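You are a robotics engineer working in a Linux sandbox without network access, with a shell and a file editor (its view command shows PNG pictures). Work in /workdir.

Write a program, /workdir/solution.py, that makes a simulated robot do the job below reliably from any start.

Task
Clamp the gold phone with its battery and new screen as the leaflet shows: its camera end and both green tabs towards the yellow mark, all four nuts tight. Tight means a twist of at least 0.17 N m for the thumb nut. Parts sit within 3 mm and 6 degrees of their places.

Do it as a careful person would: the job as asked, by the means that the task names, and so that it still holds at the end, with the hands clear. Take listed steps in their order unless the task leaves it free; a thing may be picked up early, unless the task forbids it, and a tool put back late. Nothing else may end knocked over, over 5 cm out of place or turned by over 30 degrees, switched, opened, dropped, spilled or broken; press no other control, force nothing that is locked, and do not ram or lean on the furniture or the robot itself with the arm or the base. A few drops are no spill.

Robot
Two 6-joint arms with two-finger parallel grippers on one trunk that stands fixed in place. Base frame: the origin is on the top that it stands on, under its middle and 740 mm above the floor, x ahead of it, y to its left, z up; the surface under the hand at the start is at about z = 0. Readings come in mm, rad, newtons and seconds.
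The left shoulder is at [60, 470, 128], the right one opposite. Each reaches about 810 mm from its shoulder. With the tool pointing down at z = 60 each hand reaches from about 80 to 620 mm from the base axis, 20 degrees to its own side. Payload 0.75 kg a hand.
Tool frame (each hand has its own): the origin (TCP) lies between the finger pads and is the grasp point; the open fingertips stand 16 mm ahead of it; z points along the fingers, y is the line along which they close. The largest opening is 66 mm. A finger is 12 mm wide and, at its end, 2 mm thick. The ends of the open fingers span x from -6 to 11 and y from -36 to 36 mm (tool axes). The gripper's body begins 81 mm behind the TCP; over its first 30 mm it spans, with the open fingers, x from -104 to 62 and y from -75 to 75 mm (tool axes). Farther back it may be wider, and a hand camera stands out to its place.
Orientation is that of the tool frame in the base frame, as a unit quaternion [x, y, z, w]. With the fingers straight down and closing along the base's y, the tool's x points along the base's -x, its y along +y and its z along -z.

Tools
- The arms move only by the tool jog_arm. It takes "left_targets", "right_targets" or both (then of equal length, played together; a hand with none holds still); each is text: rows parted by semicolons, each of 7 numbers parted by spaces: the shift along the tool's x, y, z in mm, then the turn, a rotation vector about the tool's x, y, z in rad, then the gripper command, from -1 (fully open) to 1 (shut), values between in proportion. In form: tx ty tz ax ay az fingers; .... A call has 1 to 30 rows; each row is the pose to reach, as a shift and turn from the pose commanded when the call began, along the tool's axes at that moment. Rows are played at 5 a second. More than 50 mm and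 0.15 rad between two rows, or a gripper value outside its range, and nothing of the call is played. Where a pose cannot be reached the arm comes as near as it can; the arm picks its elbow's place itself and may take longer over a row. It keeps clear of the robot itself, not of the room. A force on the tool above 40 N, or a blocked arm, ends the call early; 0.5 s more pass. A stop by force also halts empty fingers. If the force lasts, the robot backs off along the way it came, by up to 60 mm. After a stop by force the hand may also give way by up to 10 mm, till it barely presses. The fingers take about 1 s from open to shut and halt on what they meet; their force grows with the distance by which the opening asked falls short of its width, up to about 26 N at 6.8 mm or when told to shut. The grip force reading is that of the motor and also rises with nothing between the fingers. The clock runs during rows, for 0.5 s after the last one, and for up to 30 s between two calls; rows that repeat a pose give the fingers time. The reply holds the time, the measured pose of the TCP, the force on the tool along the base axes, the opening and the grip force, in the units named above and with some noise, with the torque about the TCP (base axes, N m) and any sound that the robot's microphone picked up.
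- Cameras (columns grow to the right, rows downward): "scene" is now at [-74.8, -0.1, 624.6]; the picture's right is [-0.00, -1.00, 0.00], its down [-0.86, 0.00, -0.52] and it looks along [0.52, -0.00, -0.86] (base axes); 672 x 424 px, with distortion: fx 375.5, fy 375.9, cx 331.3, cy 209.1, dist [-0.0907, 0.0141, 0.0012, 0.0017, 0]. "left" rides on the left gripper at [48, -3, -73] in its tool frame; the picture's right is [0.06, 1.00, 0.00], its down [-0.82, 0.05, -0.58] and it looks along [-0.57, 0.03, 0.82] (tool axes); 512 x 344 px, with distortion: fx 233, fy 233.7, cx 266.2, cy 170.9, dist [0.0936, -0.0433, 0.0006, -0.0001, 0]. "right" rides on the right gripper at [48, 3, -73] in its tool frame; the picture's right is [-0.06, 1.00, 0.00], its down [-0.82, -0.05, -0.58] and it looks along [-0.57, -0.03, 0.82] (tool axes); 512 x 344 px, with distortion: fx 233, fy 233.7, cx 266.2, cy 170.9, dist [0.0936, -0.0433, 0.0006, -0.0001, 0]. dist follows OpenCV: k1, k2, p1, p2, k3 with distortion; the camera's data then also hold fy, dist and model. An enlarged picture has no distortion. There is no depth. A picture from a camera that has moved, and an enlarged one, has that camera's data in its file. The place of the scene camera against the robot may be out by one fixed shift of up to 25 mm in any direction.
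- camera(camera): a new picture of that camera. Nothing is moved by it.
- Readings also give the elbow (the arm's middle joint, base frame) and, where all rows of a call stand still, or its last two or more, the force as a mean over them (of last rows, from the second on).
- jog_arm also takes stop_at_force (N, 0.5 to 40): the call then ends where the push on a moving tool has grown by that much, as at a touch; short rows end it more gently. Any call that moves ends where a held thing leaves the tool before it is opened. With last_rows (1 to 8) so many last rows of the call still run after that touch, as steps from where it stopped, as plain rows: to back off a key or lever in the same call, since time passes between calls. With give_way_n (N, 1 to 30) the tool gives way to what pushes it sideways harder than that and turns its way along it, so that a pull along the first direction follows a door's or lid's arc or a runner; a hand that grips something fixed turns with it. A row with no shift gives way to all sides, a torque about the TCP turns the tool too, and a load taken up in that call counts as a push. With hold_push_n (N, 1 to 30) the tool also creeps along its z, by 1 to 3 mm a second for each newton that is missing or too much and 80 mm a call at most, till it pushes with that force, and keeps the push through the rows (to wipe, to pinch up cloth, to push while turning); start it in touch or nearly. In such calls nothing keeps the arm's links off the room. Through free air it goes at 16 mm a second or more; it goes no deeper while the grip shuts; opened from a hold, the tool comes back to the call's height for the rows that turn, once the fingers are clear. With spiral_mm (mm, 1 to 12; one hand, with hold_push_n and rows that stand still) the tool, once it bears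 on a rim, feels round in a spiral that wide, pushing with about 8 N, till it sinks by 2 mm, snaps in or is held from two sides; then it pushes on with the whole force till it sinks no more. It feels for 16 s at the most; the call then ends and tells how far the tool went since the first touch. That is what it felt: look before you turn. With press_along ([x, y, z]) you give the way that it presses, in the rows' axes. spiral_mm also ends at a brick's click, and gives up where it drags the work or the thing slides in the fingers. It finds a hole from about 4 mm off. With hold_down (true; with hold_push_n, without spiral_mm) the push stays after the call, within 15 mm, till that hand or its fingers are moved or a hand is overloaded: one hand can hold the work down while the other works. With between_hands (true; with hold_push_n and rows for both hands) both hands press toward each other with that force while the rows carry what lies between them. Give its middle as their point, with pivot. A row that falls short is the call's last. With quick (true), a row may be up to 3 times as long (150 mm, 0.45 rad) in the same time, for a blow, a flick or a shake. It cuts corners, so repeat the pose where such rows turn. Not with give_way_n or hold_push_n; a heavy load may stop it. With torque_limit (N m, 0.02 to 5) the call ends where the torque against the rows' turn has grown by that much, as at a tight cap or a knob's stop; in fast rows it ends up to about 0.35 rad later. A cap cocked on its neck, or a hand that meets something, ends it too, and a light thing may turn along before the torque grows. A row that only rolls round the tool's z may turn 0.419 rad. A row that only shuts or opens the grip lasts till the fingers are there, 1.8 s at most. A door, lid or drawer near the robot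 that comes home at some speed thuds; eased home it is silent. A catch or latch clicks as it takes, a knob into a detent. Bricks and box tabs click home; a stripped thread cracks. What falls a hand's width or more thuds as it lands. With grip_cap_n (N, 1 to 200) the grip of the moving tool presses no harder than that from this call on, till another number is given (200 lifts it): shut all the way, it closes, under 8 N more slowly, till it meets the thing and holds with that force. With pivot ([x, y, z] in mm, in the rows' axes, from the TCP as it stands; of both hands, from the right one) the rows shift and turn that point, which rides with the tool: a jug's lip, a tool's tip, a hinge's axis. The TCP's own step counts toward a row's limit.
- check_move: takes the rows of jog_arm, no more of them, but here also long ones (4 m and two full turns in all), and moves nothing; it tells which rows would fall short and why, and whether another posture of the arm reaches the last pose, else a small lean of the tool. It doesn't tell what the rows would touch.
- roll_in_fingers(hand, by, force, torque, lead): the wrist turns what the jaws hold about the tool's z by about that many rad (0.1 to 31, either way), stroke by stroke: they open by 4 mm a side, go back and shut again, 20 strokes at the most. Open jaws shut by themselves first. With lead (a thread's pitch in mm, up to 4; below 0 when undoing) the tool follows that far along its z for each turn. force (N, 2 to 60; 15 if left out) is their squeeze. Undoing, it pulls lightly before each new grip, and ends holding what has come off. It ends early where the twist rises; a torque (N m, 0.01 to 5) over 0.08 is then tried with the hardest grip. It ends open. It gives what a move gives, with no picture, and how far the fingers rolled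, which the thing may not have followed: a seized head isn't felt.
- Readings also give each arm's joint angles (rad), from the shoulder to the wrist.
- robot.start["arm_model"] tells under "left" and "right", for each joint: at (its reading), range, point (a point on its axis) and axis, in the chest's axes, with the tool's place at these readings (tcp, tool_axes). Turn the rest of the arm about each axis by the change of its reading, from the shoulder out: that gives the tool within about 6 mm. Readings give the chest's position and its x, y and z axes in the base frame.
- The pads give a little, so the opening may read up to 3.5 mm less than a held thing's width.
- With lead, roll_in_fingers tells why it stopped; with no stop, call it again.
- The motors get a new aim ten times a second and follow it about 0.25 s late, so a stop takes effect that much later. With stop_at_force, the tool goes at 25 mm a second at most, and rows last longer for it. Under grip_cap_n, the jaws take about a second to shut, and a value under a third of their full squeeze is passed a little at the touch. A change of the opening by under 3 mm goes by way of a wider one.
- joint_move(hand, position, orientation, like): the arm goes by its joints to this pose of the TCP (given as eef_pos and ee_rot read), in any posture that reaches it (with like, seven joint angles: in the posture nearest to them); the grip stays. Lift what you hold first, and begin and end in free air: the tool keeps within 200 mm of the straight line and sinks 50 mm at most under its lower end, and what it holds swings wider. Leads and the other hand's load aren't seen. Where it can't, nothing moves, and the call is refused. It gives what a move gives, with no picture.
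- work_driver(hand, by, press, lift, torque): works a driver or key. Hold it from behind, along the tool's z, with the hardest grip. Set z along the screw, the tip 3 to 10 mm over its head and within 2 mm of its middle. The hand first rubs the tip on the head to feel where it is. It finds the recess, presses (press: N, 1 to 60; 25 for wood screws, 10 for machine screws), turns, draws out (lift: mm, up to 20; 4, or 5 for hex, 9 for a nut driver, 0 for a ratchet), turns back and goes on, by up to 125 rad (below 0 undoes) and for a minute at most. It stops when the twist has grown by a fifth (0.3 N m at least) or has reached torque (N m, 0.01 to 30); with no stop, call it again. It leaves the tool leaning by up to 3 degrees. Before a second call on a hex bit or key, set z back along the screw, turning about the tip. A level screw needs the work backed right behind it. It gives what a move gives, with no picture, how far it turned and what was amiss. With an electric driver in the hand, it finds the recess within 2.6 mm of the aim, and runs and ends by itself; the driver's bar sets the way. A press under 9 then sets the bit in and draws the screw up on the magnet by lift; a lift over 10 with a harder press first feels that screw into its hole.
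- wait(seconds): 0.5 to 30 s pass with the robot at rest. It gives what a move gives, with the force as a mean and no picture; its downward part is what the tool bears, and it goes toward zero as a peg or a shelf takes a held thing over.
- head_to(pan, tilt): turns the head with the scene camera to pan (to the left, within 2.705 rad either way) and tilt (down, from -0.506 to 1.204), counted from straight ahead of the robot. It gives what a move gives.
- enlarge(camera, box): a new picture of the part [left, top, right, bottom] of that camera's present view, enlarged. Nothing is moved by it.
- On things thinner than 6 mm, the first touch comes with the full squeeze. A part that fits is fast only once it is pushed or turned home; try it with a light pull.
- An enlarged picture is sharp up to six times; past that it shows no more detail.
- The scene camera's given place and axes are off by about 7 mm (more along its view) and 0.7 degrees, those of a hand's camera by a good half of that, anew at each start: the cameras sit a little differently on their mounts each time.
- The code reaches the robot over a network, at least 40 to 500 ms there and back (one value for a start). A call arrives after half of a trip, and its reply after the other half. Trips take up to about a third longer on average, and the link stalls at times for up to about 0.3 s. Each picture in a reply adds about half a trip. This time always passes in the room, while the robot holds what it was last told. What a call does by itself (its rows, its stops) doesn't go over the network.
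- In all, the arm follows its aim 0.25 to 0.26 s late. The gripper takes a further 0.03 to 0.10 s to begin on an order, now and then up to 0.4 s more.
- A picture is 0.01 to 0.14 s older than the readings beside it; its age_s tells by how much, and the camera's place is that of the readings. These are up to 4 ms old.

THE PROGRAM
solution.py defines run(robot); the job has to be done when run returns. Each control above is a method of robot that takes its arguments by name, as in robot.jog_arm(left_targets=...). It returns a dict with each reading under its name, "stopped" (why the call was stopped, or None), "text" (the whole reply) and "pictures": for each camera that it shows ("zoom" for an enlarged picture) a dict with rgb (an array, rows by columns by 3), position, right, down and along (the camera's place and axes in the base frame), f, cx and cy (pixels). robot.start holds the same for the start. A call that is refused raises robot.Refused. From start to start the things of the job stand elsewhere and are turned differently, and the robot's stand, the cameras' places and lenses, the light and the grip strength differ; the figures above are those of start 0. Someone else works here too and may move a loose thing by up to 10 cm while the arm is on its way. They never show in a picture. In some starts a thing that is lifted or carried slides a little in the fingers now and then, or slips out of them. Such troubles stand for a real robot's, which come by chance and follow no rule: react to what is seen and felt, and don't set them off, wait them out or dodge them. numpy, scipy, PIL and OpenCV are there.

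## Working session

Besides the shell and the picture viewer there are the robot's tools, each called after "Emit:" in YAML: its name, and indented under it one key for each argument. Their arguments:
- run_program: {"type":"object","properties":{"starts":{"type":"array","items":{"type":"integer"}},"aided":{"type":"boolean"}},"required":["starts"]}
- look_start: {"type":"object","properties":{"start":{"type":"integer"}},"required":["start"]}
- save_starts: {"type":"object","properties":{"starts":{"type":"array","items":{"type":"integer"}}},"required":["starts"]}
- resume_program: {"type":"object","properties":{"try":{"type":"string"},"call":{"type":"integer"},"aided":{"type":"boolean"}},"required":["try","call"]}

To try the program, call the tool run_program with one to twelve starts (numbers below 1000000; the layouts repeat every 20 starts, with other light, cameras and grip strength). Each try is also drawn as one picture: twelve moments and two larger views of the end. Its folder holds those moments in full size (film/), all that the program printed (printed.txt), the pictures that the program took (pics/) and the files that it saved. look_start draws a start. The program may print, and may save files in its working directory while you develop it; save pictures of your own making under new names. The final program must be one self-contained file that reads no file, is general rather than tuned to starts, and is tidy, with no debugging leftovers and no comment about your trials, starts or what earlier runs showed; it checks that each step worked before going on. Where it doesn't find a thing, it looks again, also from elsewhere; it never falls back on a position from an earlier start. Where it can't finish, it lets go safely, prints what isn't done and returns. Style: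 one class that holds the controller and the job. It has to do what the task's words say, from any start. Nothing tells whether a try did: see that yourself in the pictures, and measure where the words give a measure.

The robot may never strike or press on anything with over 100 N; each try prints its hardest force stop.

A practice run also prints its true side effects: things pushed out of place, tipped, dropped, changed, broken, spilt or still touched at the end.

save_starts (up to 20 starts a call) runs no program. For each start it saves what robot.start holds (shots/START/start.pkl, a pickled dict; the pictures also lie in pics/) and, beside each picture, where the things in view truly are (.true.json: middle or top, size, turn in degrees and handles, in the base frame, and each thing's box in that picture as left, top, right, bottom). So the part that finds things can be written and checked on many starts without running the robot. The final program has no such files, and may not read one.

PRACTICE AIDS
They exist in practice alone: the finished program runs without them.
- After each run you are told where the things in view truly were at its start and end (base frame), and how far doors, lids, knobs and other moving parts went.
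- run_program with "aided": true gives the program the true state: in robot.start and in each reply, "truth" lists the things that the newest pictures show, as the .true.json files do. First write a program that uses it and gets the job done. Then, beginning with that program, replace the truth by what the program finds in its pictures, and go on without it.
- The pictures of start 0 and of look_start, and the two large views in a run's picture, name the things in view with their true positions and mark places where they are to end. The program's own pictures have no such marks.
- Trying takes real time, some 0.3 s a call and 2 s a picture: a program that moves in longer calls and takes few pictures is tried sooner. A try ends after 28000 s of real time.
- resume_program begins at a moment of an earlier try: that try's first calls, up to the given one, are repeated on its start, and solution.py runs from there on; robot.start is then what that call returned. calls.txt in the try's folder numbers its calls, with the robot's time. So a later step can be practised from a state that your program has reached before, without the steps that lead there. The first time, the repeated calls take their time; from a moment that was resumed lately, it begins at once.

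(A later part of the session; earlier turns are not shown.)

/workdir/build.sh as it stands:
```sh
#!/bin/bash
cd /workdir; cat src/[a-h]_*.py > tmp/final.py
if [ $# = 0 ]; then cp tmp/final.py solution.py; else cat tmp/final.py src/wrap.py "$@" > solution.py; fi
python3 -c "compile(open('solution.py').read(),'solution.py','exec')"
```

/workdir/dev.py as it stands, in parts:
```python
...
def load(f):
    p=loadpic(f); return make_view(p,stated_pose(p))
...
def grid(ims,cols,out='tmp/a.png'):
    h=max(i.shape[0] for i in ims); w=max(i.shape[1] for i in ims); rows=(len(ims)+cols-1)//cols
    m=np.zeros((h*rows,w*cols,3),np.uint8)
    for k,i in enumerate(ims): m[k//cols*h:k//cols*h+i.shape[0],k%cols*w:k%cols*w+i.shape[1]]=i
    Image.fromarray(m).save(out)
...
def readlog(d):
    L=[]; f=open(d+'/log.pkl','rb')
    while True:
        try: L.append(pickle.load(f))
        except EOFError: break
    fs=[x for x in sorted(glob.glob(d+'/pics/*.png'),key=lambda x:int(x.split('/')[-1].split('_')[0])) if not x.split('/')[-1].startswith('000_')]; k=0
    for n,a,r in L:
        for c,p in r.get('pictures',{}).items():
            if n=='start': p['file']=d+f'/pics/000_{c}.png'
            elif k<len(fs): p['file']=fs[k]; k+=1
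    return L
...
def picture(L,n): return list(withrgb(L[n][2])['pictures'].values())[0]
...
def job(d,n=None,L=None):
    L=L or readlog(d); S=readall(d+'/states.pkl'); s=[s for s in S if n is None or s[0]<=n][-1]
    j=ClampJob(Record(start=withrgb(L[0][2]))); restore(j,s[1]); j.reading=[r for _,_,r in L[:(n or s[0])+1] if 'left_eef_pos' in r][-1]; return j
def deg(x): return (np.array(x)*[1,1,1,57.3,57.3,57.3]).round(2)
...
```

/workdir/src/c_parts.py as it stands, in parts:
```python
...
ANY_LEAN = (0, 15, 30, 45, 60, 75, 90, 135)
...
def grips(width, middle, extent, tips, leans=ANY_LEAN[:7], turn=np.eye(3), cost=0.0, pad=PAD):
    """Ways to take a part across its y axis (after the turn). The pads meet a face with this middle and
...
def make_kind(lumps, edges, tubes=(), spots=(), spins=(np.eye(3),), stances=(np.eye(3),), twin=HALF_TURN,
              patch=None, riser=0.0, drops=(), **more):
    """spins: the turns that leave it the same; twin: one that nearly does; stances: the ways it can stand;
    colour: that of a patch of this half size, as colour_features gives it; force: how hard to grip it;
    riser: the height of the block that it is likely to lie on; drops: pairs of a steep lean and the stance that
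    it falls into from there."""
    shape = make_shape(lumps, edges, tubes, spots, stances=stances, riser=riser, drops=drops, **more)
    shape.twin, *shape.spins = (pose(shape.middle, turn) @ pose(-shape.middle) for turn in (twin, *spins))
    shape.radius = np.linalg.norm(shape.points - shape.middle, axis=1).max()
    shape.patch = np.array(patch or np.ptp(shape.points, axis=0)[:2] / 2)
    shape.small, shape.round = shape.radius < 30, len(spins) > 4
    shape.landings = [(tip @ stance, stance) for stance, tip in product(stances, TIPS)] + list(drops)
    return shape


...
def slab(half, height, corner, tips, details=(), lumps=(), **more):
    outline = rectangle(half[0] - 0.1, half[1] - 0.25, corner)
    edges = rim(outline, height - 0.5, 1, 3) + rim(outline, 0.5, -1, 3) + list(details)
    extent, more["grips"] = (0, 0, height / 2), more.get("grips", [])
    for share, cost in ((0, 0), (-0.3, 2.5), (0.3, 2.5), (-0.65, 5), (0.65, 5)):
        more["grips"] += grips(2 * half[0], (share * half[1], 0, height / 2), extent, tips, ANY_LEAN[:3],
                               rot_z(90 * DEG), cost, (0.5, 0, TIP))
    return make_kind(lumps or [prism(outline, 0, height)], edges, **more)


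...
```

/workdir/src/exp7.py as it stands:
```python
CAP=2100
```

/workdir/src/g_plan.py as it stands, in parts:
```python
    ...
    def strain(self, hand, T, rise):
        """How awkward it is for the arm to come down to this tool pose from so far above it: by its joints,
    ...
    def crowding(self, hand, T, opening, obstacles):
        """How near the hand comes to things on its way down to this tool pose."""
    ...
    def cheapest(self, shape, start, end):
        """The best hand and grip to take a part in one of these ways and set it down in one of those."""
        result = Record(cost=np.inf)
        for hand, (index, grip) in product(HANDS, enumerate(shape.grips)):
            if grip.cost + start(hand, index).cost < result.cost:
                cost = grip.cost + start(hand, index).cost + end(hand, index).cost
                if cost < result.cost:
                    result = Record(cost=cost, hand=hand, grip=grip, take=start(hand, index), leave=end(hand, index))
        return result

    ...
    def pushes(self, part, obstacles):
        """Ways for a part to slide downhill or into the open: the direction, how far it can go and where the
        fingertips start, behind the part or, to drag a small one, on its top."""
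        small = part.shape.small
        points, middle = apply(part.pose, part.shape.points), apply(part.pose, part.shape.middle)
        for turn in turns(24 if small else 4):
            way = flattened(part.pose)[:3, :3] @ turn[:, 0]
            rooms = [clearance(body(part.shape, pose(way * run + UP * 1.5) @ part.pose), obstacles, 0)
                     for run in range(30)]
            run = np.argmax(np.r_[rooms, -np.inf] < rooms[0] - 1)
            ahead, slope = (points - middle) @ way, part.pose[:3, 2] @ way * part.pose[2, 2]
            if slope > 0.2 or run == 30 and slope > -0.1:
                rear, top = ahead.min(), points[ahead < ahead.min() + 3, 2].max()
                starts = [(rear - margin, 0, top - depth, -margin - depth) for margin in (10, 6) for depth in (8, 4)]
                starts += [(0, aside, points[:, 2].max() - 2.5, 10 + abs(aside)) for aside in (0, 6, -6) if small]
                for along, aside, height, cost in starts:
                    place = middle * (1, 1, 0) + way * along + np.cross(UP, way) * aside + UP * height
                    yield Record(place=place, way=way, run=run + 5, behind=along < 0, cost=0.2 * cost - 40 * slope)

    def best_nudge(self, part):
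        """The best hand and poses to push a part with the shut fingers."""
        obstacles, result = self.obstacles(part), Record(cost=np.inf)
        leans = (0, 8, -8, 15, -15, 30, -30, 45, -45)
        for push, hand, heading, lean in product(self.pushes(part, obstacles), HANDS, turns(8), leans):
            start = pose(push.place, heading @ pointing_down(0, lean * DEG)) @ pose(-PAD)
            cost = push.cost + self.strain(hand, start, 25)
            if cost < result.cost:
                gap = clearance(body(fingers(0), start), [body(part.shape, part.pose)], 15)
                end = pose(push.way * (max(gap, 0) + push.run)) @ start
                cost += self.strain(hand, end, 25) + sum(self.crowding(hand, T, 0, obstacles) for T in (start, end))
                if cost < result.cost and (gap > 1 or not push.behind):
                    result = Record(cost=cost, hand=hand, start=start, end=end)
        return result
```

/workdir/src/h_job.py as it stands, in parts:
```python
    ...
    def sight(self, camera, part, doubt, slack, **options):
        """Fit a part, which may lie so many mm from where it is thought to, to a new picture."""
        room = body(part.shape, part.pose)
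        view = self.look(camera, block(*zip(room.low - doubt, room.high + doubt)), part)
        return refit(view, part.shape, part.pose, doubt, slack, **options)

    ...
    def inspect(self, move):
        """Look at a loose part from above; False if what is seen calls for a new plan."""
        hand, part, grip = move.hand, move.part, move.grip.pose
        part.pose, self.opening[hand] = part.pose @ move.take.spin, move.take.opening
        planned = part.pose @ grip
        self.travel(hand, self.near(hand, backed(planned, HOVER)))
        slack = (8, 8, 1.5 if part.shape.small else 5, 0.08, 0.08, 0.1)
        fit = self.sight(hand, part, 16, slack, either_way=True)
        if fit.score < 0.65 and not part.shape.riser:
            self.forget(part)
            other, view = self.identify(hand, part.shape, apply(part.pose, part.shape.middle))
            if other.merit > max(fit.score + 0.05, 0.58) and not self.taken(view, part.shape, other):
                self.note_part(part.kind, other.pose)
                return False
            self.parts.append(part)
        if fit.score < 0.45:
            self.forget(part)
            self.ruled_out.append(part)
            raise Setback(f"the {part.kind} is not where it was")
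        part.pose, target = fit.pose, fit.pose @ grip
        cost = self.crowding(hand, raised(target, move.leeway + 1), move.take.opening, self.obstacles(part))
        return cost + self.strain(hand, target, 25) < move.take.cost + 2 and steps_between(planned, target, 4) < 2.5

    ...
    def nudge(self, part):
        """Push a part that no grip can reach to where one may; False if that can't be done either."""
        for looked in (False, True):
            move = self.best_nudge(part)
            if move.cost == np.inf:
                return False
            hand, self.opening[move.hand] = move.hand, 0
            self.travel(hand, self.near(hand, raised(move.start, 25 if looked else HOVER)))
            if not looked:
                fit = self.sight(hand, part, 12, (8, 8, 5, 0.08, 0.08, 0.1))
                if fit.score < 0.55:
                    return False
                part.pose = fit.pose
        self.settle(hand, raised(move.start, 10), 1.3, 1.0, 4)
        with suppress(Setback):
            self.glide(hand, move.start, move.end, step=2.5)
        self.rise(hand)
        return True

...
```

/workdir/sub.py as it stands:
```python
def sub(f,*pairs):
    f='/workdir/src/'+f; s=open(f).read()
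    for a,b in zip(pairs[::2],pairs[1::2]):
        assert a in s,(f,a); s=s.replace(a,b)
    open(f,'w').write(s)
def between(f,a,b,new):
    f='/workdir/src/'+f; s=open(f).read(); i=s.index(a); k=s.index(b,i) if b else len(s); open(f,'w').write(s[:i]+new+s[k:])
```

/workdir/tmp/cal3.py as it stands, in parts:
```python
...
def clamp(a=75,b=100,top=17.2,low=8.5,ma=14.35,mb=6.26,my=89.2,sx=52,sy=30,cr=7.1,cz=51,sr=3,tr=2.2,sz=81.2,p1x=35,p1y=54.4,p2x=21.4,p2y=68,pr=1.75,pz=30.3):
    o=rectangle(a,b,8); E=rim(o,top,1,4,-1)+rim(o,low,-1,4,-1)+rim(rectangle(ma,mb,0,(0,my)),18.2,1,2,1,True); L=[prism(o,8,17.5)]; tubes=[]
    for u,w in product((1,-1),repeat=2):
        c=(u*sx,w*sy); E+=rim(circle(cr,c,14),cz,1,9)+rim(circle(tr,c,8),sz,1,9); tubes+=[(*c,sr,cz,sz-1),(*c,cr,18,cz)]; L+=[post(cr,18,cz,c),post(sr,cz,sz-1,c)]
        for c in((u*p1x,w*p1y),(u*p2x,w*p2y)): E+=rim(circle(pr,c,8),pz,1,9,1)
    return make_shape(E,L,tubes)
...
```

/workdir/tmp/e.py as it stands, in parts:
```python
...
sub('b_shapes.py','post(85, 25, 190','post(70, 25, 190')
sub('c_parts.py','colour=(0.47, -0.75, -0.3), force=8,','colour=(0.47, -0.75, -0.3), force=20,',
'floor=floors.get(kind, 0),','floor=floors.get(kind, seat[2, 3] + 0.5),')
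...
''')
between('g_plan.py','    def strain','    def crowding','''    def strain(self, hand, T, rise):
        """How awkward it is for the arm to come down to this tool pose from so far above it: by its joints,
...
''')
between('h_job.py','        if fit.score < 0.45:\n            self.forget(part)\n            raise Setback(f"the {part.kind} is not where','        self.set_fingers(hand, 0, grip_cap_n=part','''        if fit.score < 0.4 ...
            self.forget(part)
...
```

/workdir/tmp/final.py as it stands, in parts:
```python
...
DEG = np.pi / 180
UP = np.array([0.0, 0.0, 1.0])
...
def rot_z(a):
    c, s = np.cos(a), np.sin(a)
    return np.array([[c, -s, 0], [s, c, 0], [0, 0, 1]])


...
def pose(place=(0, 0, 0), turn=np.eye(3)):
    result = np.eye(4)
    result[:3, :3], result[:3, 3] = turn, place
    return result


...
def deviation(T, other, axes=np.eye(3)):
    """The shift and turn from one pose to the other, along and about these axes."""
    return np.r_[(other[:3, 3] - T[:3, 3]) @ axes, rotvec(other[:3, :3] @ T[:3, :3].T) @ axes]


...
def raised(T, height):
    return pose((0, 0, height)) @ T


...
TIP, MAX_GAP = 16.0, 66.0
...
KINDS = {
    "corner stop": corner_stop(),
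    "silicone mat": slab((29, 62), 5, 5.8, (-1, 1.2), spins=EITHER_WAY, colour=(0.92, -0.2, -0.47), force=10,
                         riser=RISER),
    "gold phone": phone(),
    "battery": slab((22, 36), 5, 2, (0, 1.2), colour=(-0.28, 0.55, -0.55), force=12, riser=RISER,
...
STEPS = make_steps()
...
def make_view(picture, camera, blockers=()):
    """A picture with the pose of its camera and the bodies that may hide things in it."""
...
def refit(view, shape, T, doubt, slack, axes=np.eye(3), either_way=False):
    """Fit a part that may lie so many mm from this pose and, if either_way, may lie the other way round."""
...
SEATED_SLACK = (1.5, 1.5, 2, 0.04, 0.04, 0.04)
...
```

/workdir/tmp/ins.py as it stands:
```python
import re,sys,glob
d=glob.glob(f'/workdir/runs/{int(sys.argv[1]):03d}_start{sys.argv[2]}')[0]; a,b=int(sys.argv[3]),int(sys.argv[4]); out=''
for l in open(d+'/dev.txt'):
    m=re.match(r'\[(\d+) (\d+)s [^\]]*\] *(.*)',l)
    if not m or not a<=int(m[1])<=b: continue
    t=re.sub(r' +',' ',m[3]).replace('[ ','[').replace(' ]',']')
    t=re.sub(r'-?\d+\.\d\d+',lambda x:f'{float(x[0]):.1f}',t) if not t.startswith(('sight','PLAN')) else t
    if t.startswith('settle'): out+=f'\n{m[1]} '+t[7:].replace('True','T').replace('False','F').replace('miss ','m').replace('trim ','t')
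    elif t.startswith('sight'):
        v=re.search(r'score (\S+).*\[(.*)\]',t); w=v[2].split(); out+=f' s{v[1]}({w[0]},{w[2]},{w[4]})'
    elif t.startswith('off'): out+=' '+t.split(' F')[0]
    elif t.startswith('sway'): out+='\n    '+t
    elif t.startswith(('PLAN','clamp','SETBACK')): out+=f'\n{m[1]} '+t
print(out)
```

View /workdir/tmp/a.png

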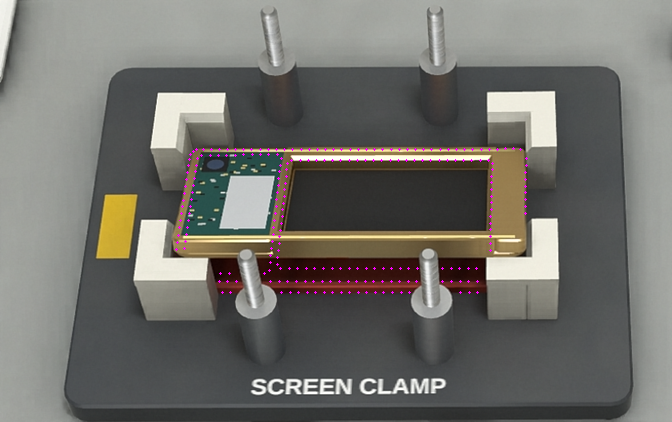

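```bash
cd /workdir && python3 - <<'E'
from sub import sub
sub('c_parts.py',
"""    for share, cost in ((0, 0), (-0.3, 2.5), (0.3, 2.5), (-0.65, 5), (0.65, 5)):
        more["grips"] += grips(2 * half[0], (share * half[1], 0, height / 2), extent, tips, ANY_LEAN[:3],
                               rot_z(90 * DEG), cost, (0.5, 0, TIP))
""",
"""    for share, cost in ((0, 0), (0.3, 2.5), (0.15, 4), (0.65, 5), (0.48, 7)):
        for along in sorted({share * half[1], -share * half[1]}):
            more["grips"] += grips(2 * half[0], (along, 0, height / 2), extent, tips, ANY_LEAN[:3],
                                   rot_z(90 * DEG), cost, (0.5, 0, TIP))
""")
sub('g_plan.py',
"            if grip.cost + start(hand, index).cost < result.cost:\n",
"            if grip.cost < result.cost and grip.cost + start(hand, index).cost < result.cost:\n",
"            if slope > 0.2 or run == 30 and slope > -0.1:\n",
"            if slope > (0.2 if small else 0.08) or run == 30 and slope > -0.1:\n",
"""                starts = [(rear - margin, 0, top - depth, -margin - depth) for margin in (10, 6) for depth in (8, 4)]
                starts += [(0, aside, points[:, 2].max() - 2.5, 10 + abs(aside)) for aside in (0, 6, -6) if small]
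                for along, aside, height, cost in starts:
                    place = middle * (1, 1, 0) + way * along + np.cross(UP, way) * aside + UP * height
                    yield Record(place=place, way=way, run=run + 5, behind=along < 0, cost=0.2 * cost - 40 * slope)
""",
"""                starts = [(rear - margin, 0, top - depth, -margin - depth) for margin in (10, 6) for depth in (8, 4)]
                starts += [(along, aside, points[:, 2].max() - 2.5, 10 + abs(along) + abs(aside))
                           for along, aside in ((0, 0), (0, 6), (0, -6), (6, 0)) if small]
                for along, aside, height, cost in starts:
                    place = middle * (1, 1, 0) + way * along + np.cross(UP, way) * aside + UP * height
                    yield Record(place=place, way=way, run=run + 5, behind=along < 0, cost=0.2 * cost - 40 * slope)
""",
"""                cost += self.strain(hand, end, 25) + sum(self.crowding(hand, T, 0, obstacles) for T in (start, end))
""",
"""                path = (pose((end - start)[:3, 3] * share) @ start for share in (0, 0.33, 0.67, 1))
                cost += self.strain(hand, end, 25) + sum(self.crowding(hand, T, 0, obstacles) for T in path)
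""")
sub('h_job.py',
"""        slack = (8, 8, 1.5 if part.shape.small else 5, 0.08, 0.08, 0.1)
        fit = self.sight(hand, part, 16, slack, either_way=True)
""",
"""        fit = self.sight(hand, part, 16, part.shape.slack, either_way=True)
""",
"fit = self.sight(hand, part, 12, (8, 8, 5, 0.08, 0.08, 0.1))","fit = self.sight(hand, part, 12, part.shape.slack)")
sub('c_parts.py',
"    shape.small, shape.round = shape.radius < 30, len(spins) > 4\n",
"    shape.small, shape.round = shape.radius < 30, len(spins) > 4\n    shape.slack = (8, 8, 1.5 if shape.small else 5, 0.08, 0.08, 0.1)\n")
E
./build.sh src/exp7.py; python3 tmp/ins.py 28 82 730 800 | cut -c1-170 | head -70
```

```text
 s0.57(-3.4,-3.6,-0.4) s0.89(2.2,-4.6,-2.6)
736 PLAN 14 buffer ring right cost 4.67 at [128. -36. 10.] tilt 90 lean 45 45 seat s0.92(-0.4,-0.8,0.2)
745 T 4 m[-0.2 0.4 0.6] t[-1.4 0.8 2.3] s0.96(-0.3,0.2,0.3) s0.9(0.1,-0.1,0.2)
752 clamp [1. -0.2 -0. -0. -0.1 -0.]
756 F 4 m[-1.2 -0.7 -3.9] t[-2.2 -0.8 -4.0] s0.92(-0.1,1.6,4.8) off [-1.4 -0.3 10.4] 11.0
    sway miss [0.2 0.4 9.2] s0.93(0.1,-0.3,-0.3) off [0.0 0.9 9.5] 10.2
    sway miss [0.2 1.3 10.4] s0.95(0.,-1.1,-3.7) off [0.2 0.4 10.2] 10.4
    sway miss [0.7 1.7 12.6] s0.96(0.1,-0.2,-0.2) off [0.4 0.4 10.4] 10.6
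766 clamp [0.8 -0.3 -0. -0. -0. 0.]
770 F 4 m[1.6 0.2 0.3] t[-1.1 -0.1 0.5] s0.9(0.,-0.1,-0.4) off [-0.6 -0.6 13.1] 13.1
    sway miss [-0.1 0.8 10.7] s0.93(-0.1,1.6,4.6) off [-0.3 1.3 9.3] 10.1
    sway miss [-0.3 1.5 10.5] s0.91(0.1,-0.2,-0.3) off [-0.2 1.0 9.6] 10.4
    sway miss [-0.2 2. 11.8] s0.91(0.,-0.,-0.) off [-0.0 0.5 9.7] 10.4
781 clamp [1. -0.3 -0. -0. -0.1 0.1]
785 F 4 m[-1.0 0.1 -0.4] t[-1.2 1.0 0.9] s0.9(-0.,0.,-0.1) off [-0.4 -0.1 15.0] 15.0
    sway miss [0.1 1.3 10.8] s0.91(0.,-0.1,-0.) off [0.1 1.2 9.9] 10.0
    sway miss [0.5 1.6 12.0] s0.91(-0.,-0.,-0.1) off [0.2 1.2 10.0] 10.1
    sway miss [0.6 2.1 13.1] s0.91(0.,-0.,0.) off [-0.1 1.3 10.0] 10.2
795 clamp [1.2 0.1 0. -0. -0.1 0.]
799 F 4 m[-0.5 -0.8 -1.7] t[-0.9 1.2 0.7]
```

```bash
cd /workdir && python3 - <<'E'
from dev import *
L=readlog('runs/028_start82')
ims=[]
for n in (735,758,762,893,900,905):
    for k in range(n,n+12):
        if L[k][2].get('pictures'):
            im=cv2.resize(picture(L,k)['rgb'],(448,300)); cv2.putText(im,str(k),(4,20),0,.7,(255,255,0),2); ims.append(im); break
grid(ims,3)
E
python3 tmp/ins.py 28 82 885 960 | cut -c1-200 | head -20
```

```text
    sway miss [1.5 1.8 12.0] s0.96(0.,-0.,0.) off [0.8 1.3 10.0] 10.2
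    sway miss [2.0 2.5 13.0] s0.93(0.1,-0.1,0.) off [0.6 1.6 10.1] 10.4
890 clamp [2.4 1.9 0. -0. -0. 0.2]
890 SETBACK in insert the buffer ring does not go in s0.94(-0.3,-0.7,-3.8) s0.86(3.7,-0.7,3.)
903 PLAN 14 buffer ring left cost 0.71 at [381. 32. 63.] tilt 3 lean 3 0 seat s0.76(-3.2,1.8,2.5)
906 PLAN 15 buffer ring right cost 9.27 at [130. -35. 9.] tilt 91 lean 31 60 [204. 21. 11.] s0.6(0.3,-0.3,0.5)
915 T 2 m[-0.6 -1.3 0.1] t[-0.2 0.6 0.7] s0.54(-0.7,-0.4,-2.4) s0.76(2.5,-2.6,-0.6)
924 PLAN 15 buffer ring left cost 1.05 at [205. 20. 9.] tilt 0 lean 0 0 seat s0.91(4.,-0.6,-0.3)
930 T 1 m[0.3 -0.7 0.8] t[0. 0. 0.] s0.79(0.1,-0.3,4.) s0.76(0.2,-0.1,0.3)
936 clamp [1.6 1.8 0.2 0. -0. 0.3]
940 T 4 m[-0.8 -0.1 -0.7] t[-0.6 -1.1 1.0] s0.74(0.2,-0.4,0.2) off [-0.1 0.4 15.5] 15.6
    sway miss [0.3 -0.6 1.1] s0.76(0.6,-0.1,4.5) off [0.2 -0.2 0.1] 0.8 s0.84(-0.2,1.,0.3)
947 PLAN 16 thumb nut right cost 0.0 at [184. -219. 9.] tilt 0 lean 0 0 seat s0.8(1.1,-0.3,-0.3)
955 T 3 m[-0.0 -1.1 0.1] t[-0.3 -0.0 0.9] s0.82(-0.8,0.2,-0.1) s0.76(0.1,-0.3,-0.1)
```

View /workdir/tmp/a.png

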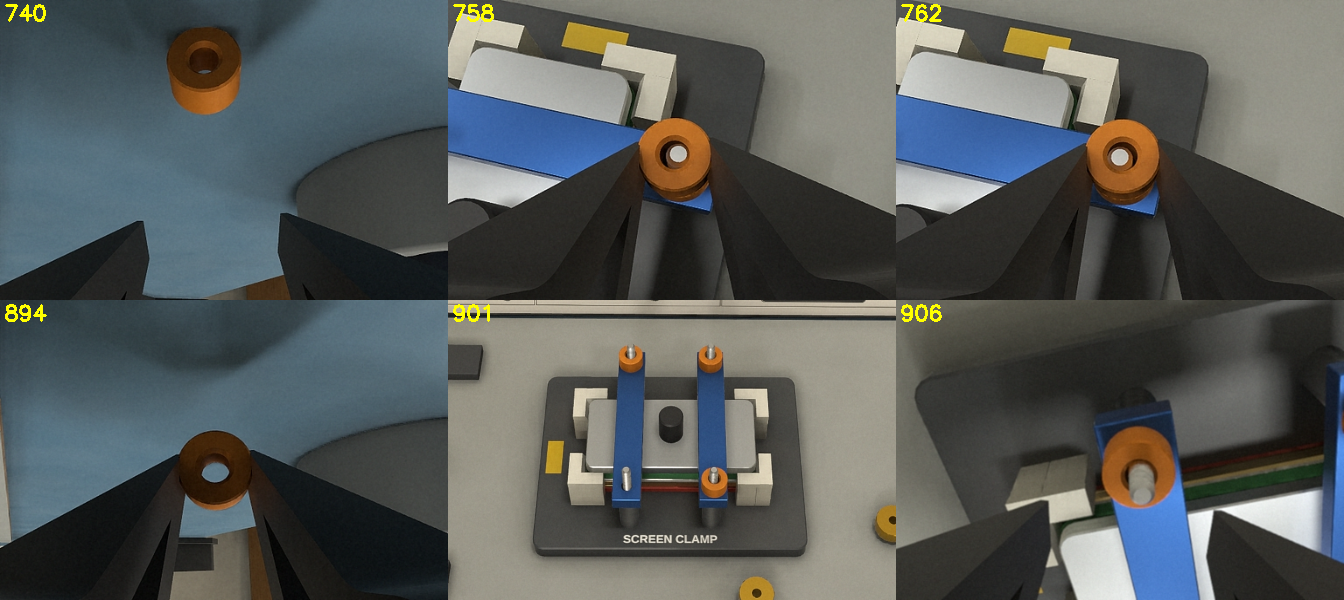

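```bash
cd /workdir && awk -F'[][ ]' '$2>=690 && $2<=737' runs/028_start82/dev.txt | grep -v "settle\|fingers" | cut -c1-150; awk -F'[][ ]' '$2>=897 && $2<=904' runs/028_start82/dev.txt | cut -c1-150
```

```text
[694 1425s 41.1m]   sight buffer ring score 0.34 n 13 [ 4.3  0.5 -2.7 -2.4  0.  -0. ]
[695 1425s 41.2m]   ident scene buffer ring [429.  30.  19.] up 0.72 merit 0.33
[696 1425s 41.3m]   ident scene buffer ring [298.  70.  54.] up 1.0 merit 0.24
[697 1425s 41.3m]   ident scene buffer ring [174.  18.  10.] up 0.0 merit 0.69
[698 1425s 41.4m]   ident scene buffer ring [ 194. -221.   17.] up 0.91 merit 0.23
[699 1425s 41.4m]   ident scene buffer ring [ 139. -344.   10.] up -0.89 merit 0.33
[700 1425s 41.5m]   ident scene buffer ring [226. -59.  17.] up -0.95 merit 0.26
[701 1425s 41.6m]   ident scene buffer ring [326.  87.  29.] up -0.0 merit 0.24
[706 1437s 41.7m]   sight buffer ring score 0.32 n 12 [ 4.  -0.6 -2.9  2.5  0.1  0. ]
[707 1437s 41.8m]   ident scene buffer ring [429.  33.  19.] up 0.66 merit 0.3
[708 1437s 41.8m]   ident scene buffer ring [314.  71.  29.] up 0.0 merit 0.24
[709 1437s 41.9m]   ident scene buffer ring [174.  19.  10.] up 0.0 merit 0.59
[710 1437s 41.9m]   ident scene buffer ring [225. -58.  17.] up -0.93 merit 0.25
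[711 1437s 42.0m]   ident scene buffer ring [ 139. -344.    9.] up 0.89 merit 0.31
[712 1437s 42.1m]   ident scene buffer ring [ 194. -220.   17.] up -0.92 merit 0.29
[713 1437s 42.1m]   ident scene buffer ring [325.  87.  29.] up 0.0 merit 0.21
[713 1437s 42.1m] SURVEY 19
[713 1437s 43.0m] PLAN 14 buffer ring left cost 25.61 at [173.  18.  10.] tilt 88 lean 2 90 [128. -36.  10.]
[715 1482s 43.4m]   sight buffer ring score 0.73 n 44 [-0.1  0.3  0.2 -0.2  1.6 -0.7]
STOPPED 721 stopped in row 2 (left hand): the held thing left the tool; the commanded pose is now the measured one
[730 1508s 43.8m]   sight buffer ring score 0.57 n 22 [-3.4  0.2 -3.6 -0.  -0.4 -0. ]
[732 1512s 43.9m]   sight buffer ring score 0.89 n 35 [ 2.2 -0.1 -4.6 -0.  -2.6  0. ]
[736 1520s 44.1m] PLAN 14 buffer ring right cost 4.67 at [128. -36.  10.] tilt 90 lean 45 45 seat
[897 1860s 56.8m]   fingers 28 gap 28.1 force 0.0
[903 1870s 57.0m]   sight buffer ring score 0.86 n 38 [ 3.7  0.4 -0.7 -0.4  3.  -0. ]
[903 1870s 57.0m] SURVEY 20
[903 1870s 57.0m] PLAN 14 buffer ring left cost 0.71 at [381.  32.  63.] tilt 3 lean 3 0 seat
```

```bash
cd /workdir && awk -F'[][ ]' '$2>=650 && $2<=693' runs/028_start82/dev.txt | grep -v "settle\|fingers" | cut -c1-130 | tail -22; python3 - <<'E'
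from dev import *
L=readlog('runs/028_start82')
ims=[]
for n in range(680,695):
    if L[n][2].get('pictures'):
        im=cv2.resize(picture(L,n)['rgb'],(448,300)); cv2.putText(im,str(n),(4,20),0,.7,(255,255,0),2); ims.append(im)
grid(ims[-6:],3)
E
```

```text
[660 1380s 39.2m]   ident right buffer ring [321.  81.  31.] up 0.62 merit 0.4
[661 1380s 39.2m]   ident right buffer ring [418.  72.  18.] up -0.82 merit 0.12
[662 1380s 39.3m]   ident right buffer ring [422.  74.  19.] up 0.57 merit 0.31
[663 1380s 39.4m]   ident right buffer ring [296.  -5.  62.] up -0.01 merit 0.29
[664 1380s 39.5m]   ident right buffer ring [417.  78.  19.] up 0.57 merit 0.08
[665 1380s 39.6m]   ident right buffer ring [302.   9.  63.] up 0.5 merit 0.33
[668 1395s 39.7m]   sight buffer ring score 0.19 n 9 [ 0.9 -8.3 -4.  -2.7  0.4 -0. ]
[669 1395s 39.8m]   ident right buffer ring [411. 225.  19.] up 0.6 merit 0.39
[670 1395s 39.8m]   ident right buffer ring [418. 183.  19.] up 0.65 merit 0.28
[671 1395s 39.9m]   ident right buffer ring [421. 153.  17.] up 0.93 merit 0.23
[672 1395s 40.0m]   ident right buffer ring [411. 224.  19.] up 0.61 merit 0.39
[673 1395s 40.0m]   ident right buffer ring [413. 226.  18.] up 0.0 merit 0.15
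[674 1395s 40.1m]   ident right buffer ring [412. 226.  18.] up -0.0 merit 0.27
[675 1395s 40.2m]   ident right buffer ring [421. 197.  18.] up 0.0 merit 0.22
[682 1414s 40.4m]   sight buffer ring score 0.35 n 13 [ 4.   0.9 -3.   3.3  0.   0. ]
[683 1414s 40.5m]   ident scene buffer ring [428.  36.  19.] up 0.66 merit 0.31
[684 1414s 40.6m]   ident scene buffer ring [315.  72.  29.] up -0.0 merit 0.28
[685 1414s 40.7m]   ident scene buffer ring [174.  18.  10.] up -0.0 merit 0.58
[686 1414s 40.8m]   ident scene buffer ring [ 194. -219.   17.] up 0.92 merit 0.29
[687 1414s 40.9m]   ident scene buffer ring [ 140. -342.    9.] up 0.9 merit 0.33
[688 1414s 40.9m]   ident scene buffer ring [225. -58.  17.] up 0.94 merit 0.22
[689 1414s 41.0m]   ident scene buffer ring [325.  88.  29.] up 0.0 merit 0.18
```

View /workdir/tmp/a.png

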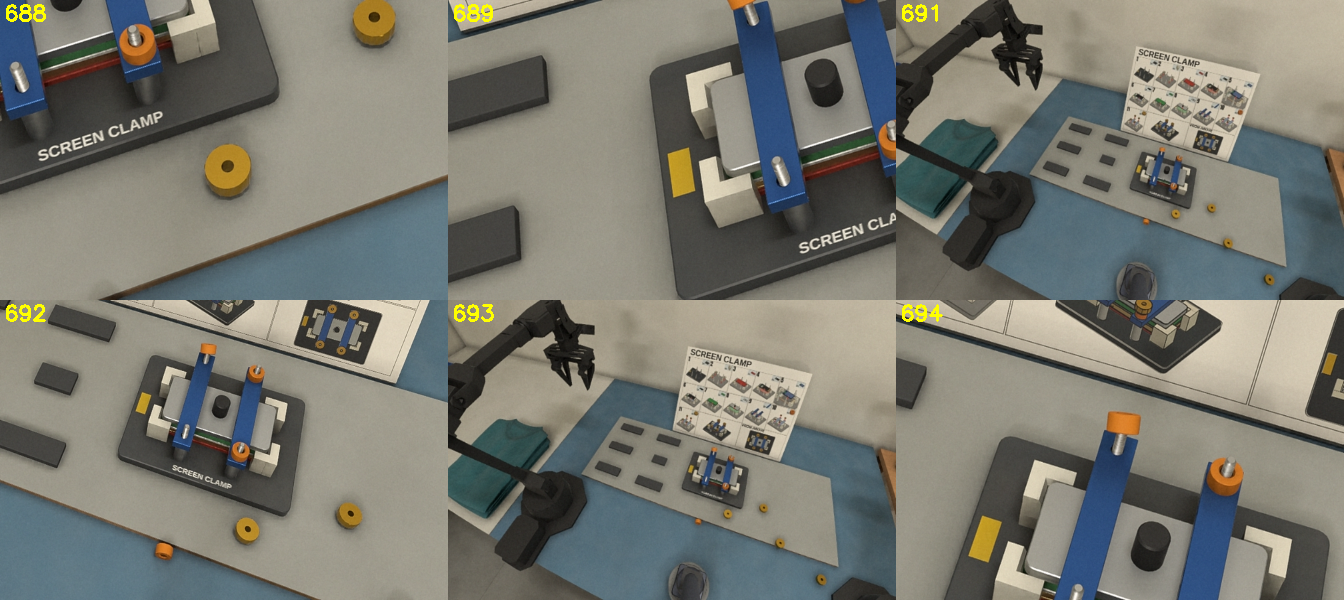

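```bash
cd /workdir && grep -n "SEATED_SLACK =\|^SEEK\|^HOVER\|STUD_TOP\b.*=" src/*.py; cat > tmp/t11.py <<'E'
from dev import *
d='runs/028_start82'; L=readlog(d)
for n,k in ((694,14),(682,14),(706,14),(668,14)):
    j=job(d,n-1,L); cam='right' if n==668 else 'scene'
    F=[]; f=open(d+'/fits.pkl','rb')
    try:
        while 1: F.append(pickle.load(f))
    except EOFError: pass
    T=[x for x in F if x[0]==n][0][4]
    v=make_view(picture(L,n),T,[]); st=STEPS[k]; sh=KINDS[st.kind]
    for slack in (SEATED_SLACK,(3,3,3,0.3,0.3,0.1)):
        T0=raised(j.clamp@st.seat,st.entry); g=refit(v,sh,T0,5,slack)
        print(n,round(g.merit,2),deg(deviation(T0,g.pose)).round())
E
python3 -m tmp.t11
```

```text
src/b_shapes.py:139:RISER, PLATE_TOP, PIN_TOP, COLLAR_TOP, STUD_TOP = 8.0, 20.0, 31.9, 52.6, 82.7
src/e_control.py:6:SEATED_SLACK = (1.5, 1.5, 2, 0.04, 0.04, 0.04)
src/e_control.py:10:SEEK = [np.zeros(3)] * 3 + [turn @ (1.3, 0, 0) for turn in turns(4)] + [np.zeros(3)] * 3
694 0.33 [ 0.  0.  0. -0.  0. -0.]
694 0.43 [ 1. -1. -5. -8. 12.  1.]
682 0.33 [ 0. -0.  0. -0.  0.  0.]
682 0.39 [-0. -1. -0. -3.  3. -0.]
706 0.32 [-0.  0. -0. -0. -0.  0.]
706 0.34 [ 0.  0.  0. -2. -2.  0.]
668 0.27 [-0. -5. -3.  4. -0. -0.]
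668 0.31 [ -1. -11.  -0.  13.  -1.   0.]
```

```bash
cd /workdir && ./build.sh src/exp7.py && (time python3 -m tmp.mock runs/021_start17 1 2>&1 | tail -5 | cut -c1-200; python3 -m tmp.t8 2>&1 | tail -5 | cut -c1-200; python3 -m tmp.smoke runs/028_start75 2>&1 | tail -3 | cut -c1-200); cat sum.sh
```

```text
The phone is clamped and all four nuts are tight.
362 654.8
2 True 2 True runs/027_start71 20 [-4.56  5.48  0.    0.    0.   -2.45] (array([-438., -907.,    0.]), array([ 374., -607.,  290.])) 1.4938461780548096 [True, True, True, True, False, False, False, Fa
2 True 2 True runs/027_start63 20 [0.73 0.77 0.   0.   0.   0.13] (array([-393., -904.,    0.]), array([ 377., -604.,  290.])) 1.4552991390228271 [True, True, True, False, False, False, False, False, 
2 True 2 True 10.06792426109314 26.86259433665949 right [ 0.01 -0.01 -1.  ] [[  -0.87 -178.43]
 [   0.5    70.27]
 [   0.     12.5 ]]
[306 598s 0.8m]   fingers 0 gap 17.1 force 27.0
[308 600s 0.8m]   sight pressure plate score 0.77 n 68 [-0.   0.1 -0.4 -0.   0.2 -0.3]

#!/bin/bash
# sum.sh run start [from-call] [to-call]
python3 - "$@" <<'P'
import sys,re,glob
d=glob.glob(f'/workdir/runs/{int(sys.argv[1]):03d}_start{sys.argv[2]}')[0]
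a=int(sys.argv[3]) if len(sys.argv)>3 else None; b=int(sys.argv[4]) if len(sys.argv)>4 else 1e9
n=0; line=''
for l in open(d+'/dev.txt'):
    m=re.match(r'\[(\d+) (\d+)s [^\]]*\] *(.*)',l); t=m.group(3) if m else l.strip(); n=int(m.group(1)) if m else n
    t=re.sub(r' +',' ',t).replace('[ ','[').replace(' ]',']').replace('; the commanded pose is now the measured one','')
    if a is not None:
        if a<=n<=b: print(n,t[:150])
        continue
    if t.startswith('PLAN'):
        p=re.match(r'PLAN (\d+) (\w+ )?(\w+) (l|r)\w+ cost (\S+) at .*?\] tilt (\d+) lean (\d+) \d+ (.*)',t)
        line+=f" |{n} {p[1]}{p[4]}"+(f" c{float(p[5]):.0f}" if float(p[5])>1 else '')+(f" t{p[6]}" if int(p[6])>5 and int(p[6])<175 else '')+(f" L{p[7]}" if int(p[7])>8 else '')+('' if p[8]=='seat' else ' stage')+':'
    elif t.startswith('sight'):
        s=float(re.search(r'score (\S+)',t).group(1))
        if s<0.55: line+=f' s{s:.2f}'
    elif t.startswith('sink'): line+='v' if 'True' in t else 'X'
    elif t.startswith('sway'): line+='~'
    elif t.startswith('wiggle'): line+='w'
    elif t.startswith('STROKE'): line+='O' if 'stop' in t else 'o'
    elif t.startswith('turn'): last=re.search(r'tq (\S+)',t)[1]; line+='.'
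    elif t.startswith('TIGHT run'): line+='' if t[-1]=='1' else '!'
    elif t.startswith('TIGHT'): line+=(last if 'last' in dir() else '')+('' if t[-1]=='2' else '!')+' '
    elif t.startswith('SETBACK'): line+=f' <{n} '+t[11:64]+'>'
    elif t.startswith('NUDGE'): line+=f' N{n}'+('+' if 'True' in t else '-')
    elif t.startswith('DROP'): line+=f' ##{n} '+t[5:40]
    elif t.startswith('SURVEY'): line+=' S'+t[7:]
    elif t.startswith(('GAVE','END','Trace','REFUSED')): line+=f' {t[:60]}'+(f' {n} {m.group(2)}s' if t=='END' else '')
print(d[-9:].split('start')[1],line)
P
real	0m15.408s
user	0m15.480s
sys	0m0.091s
```

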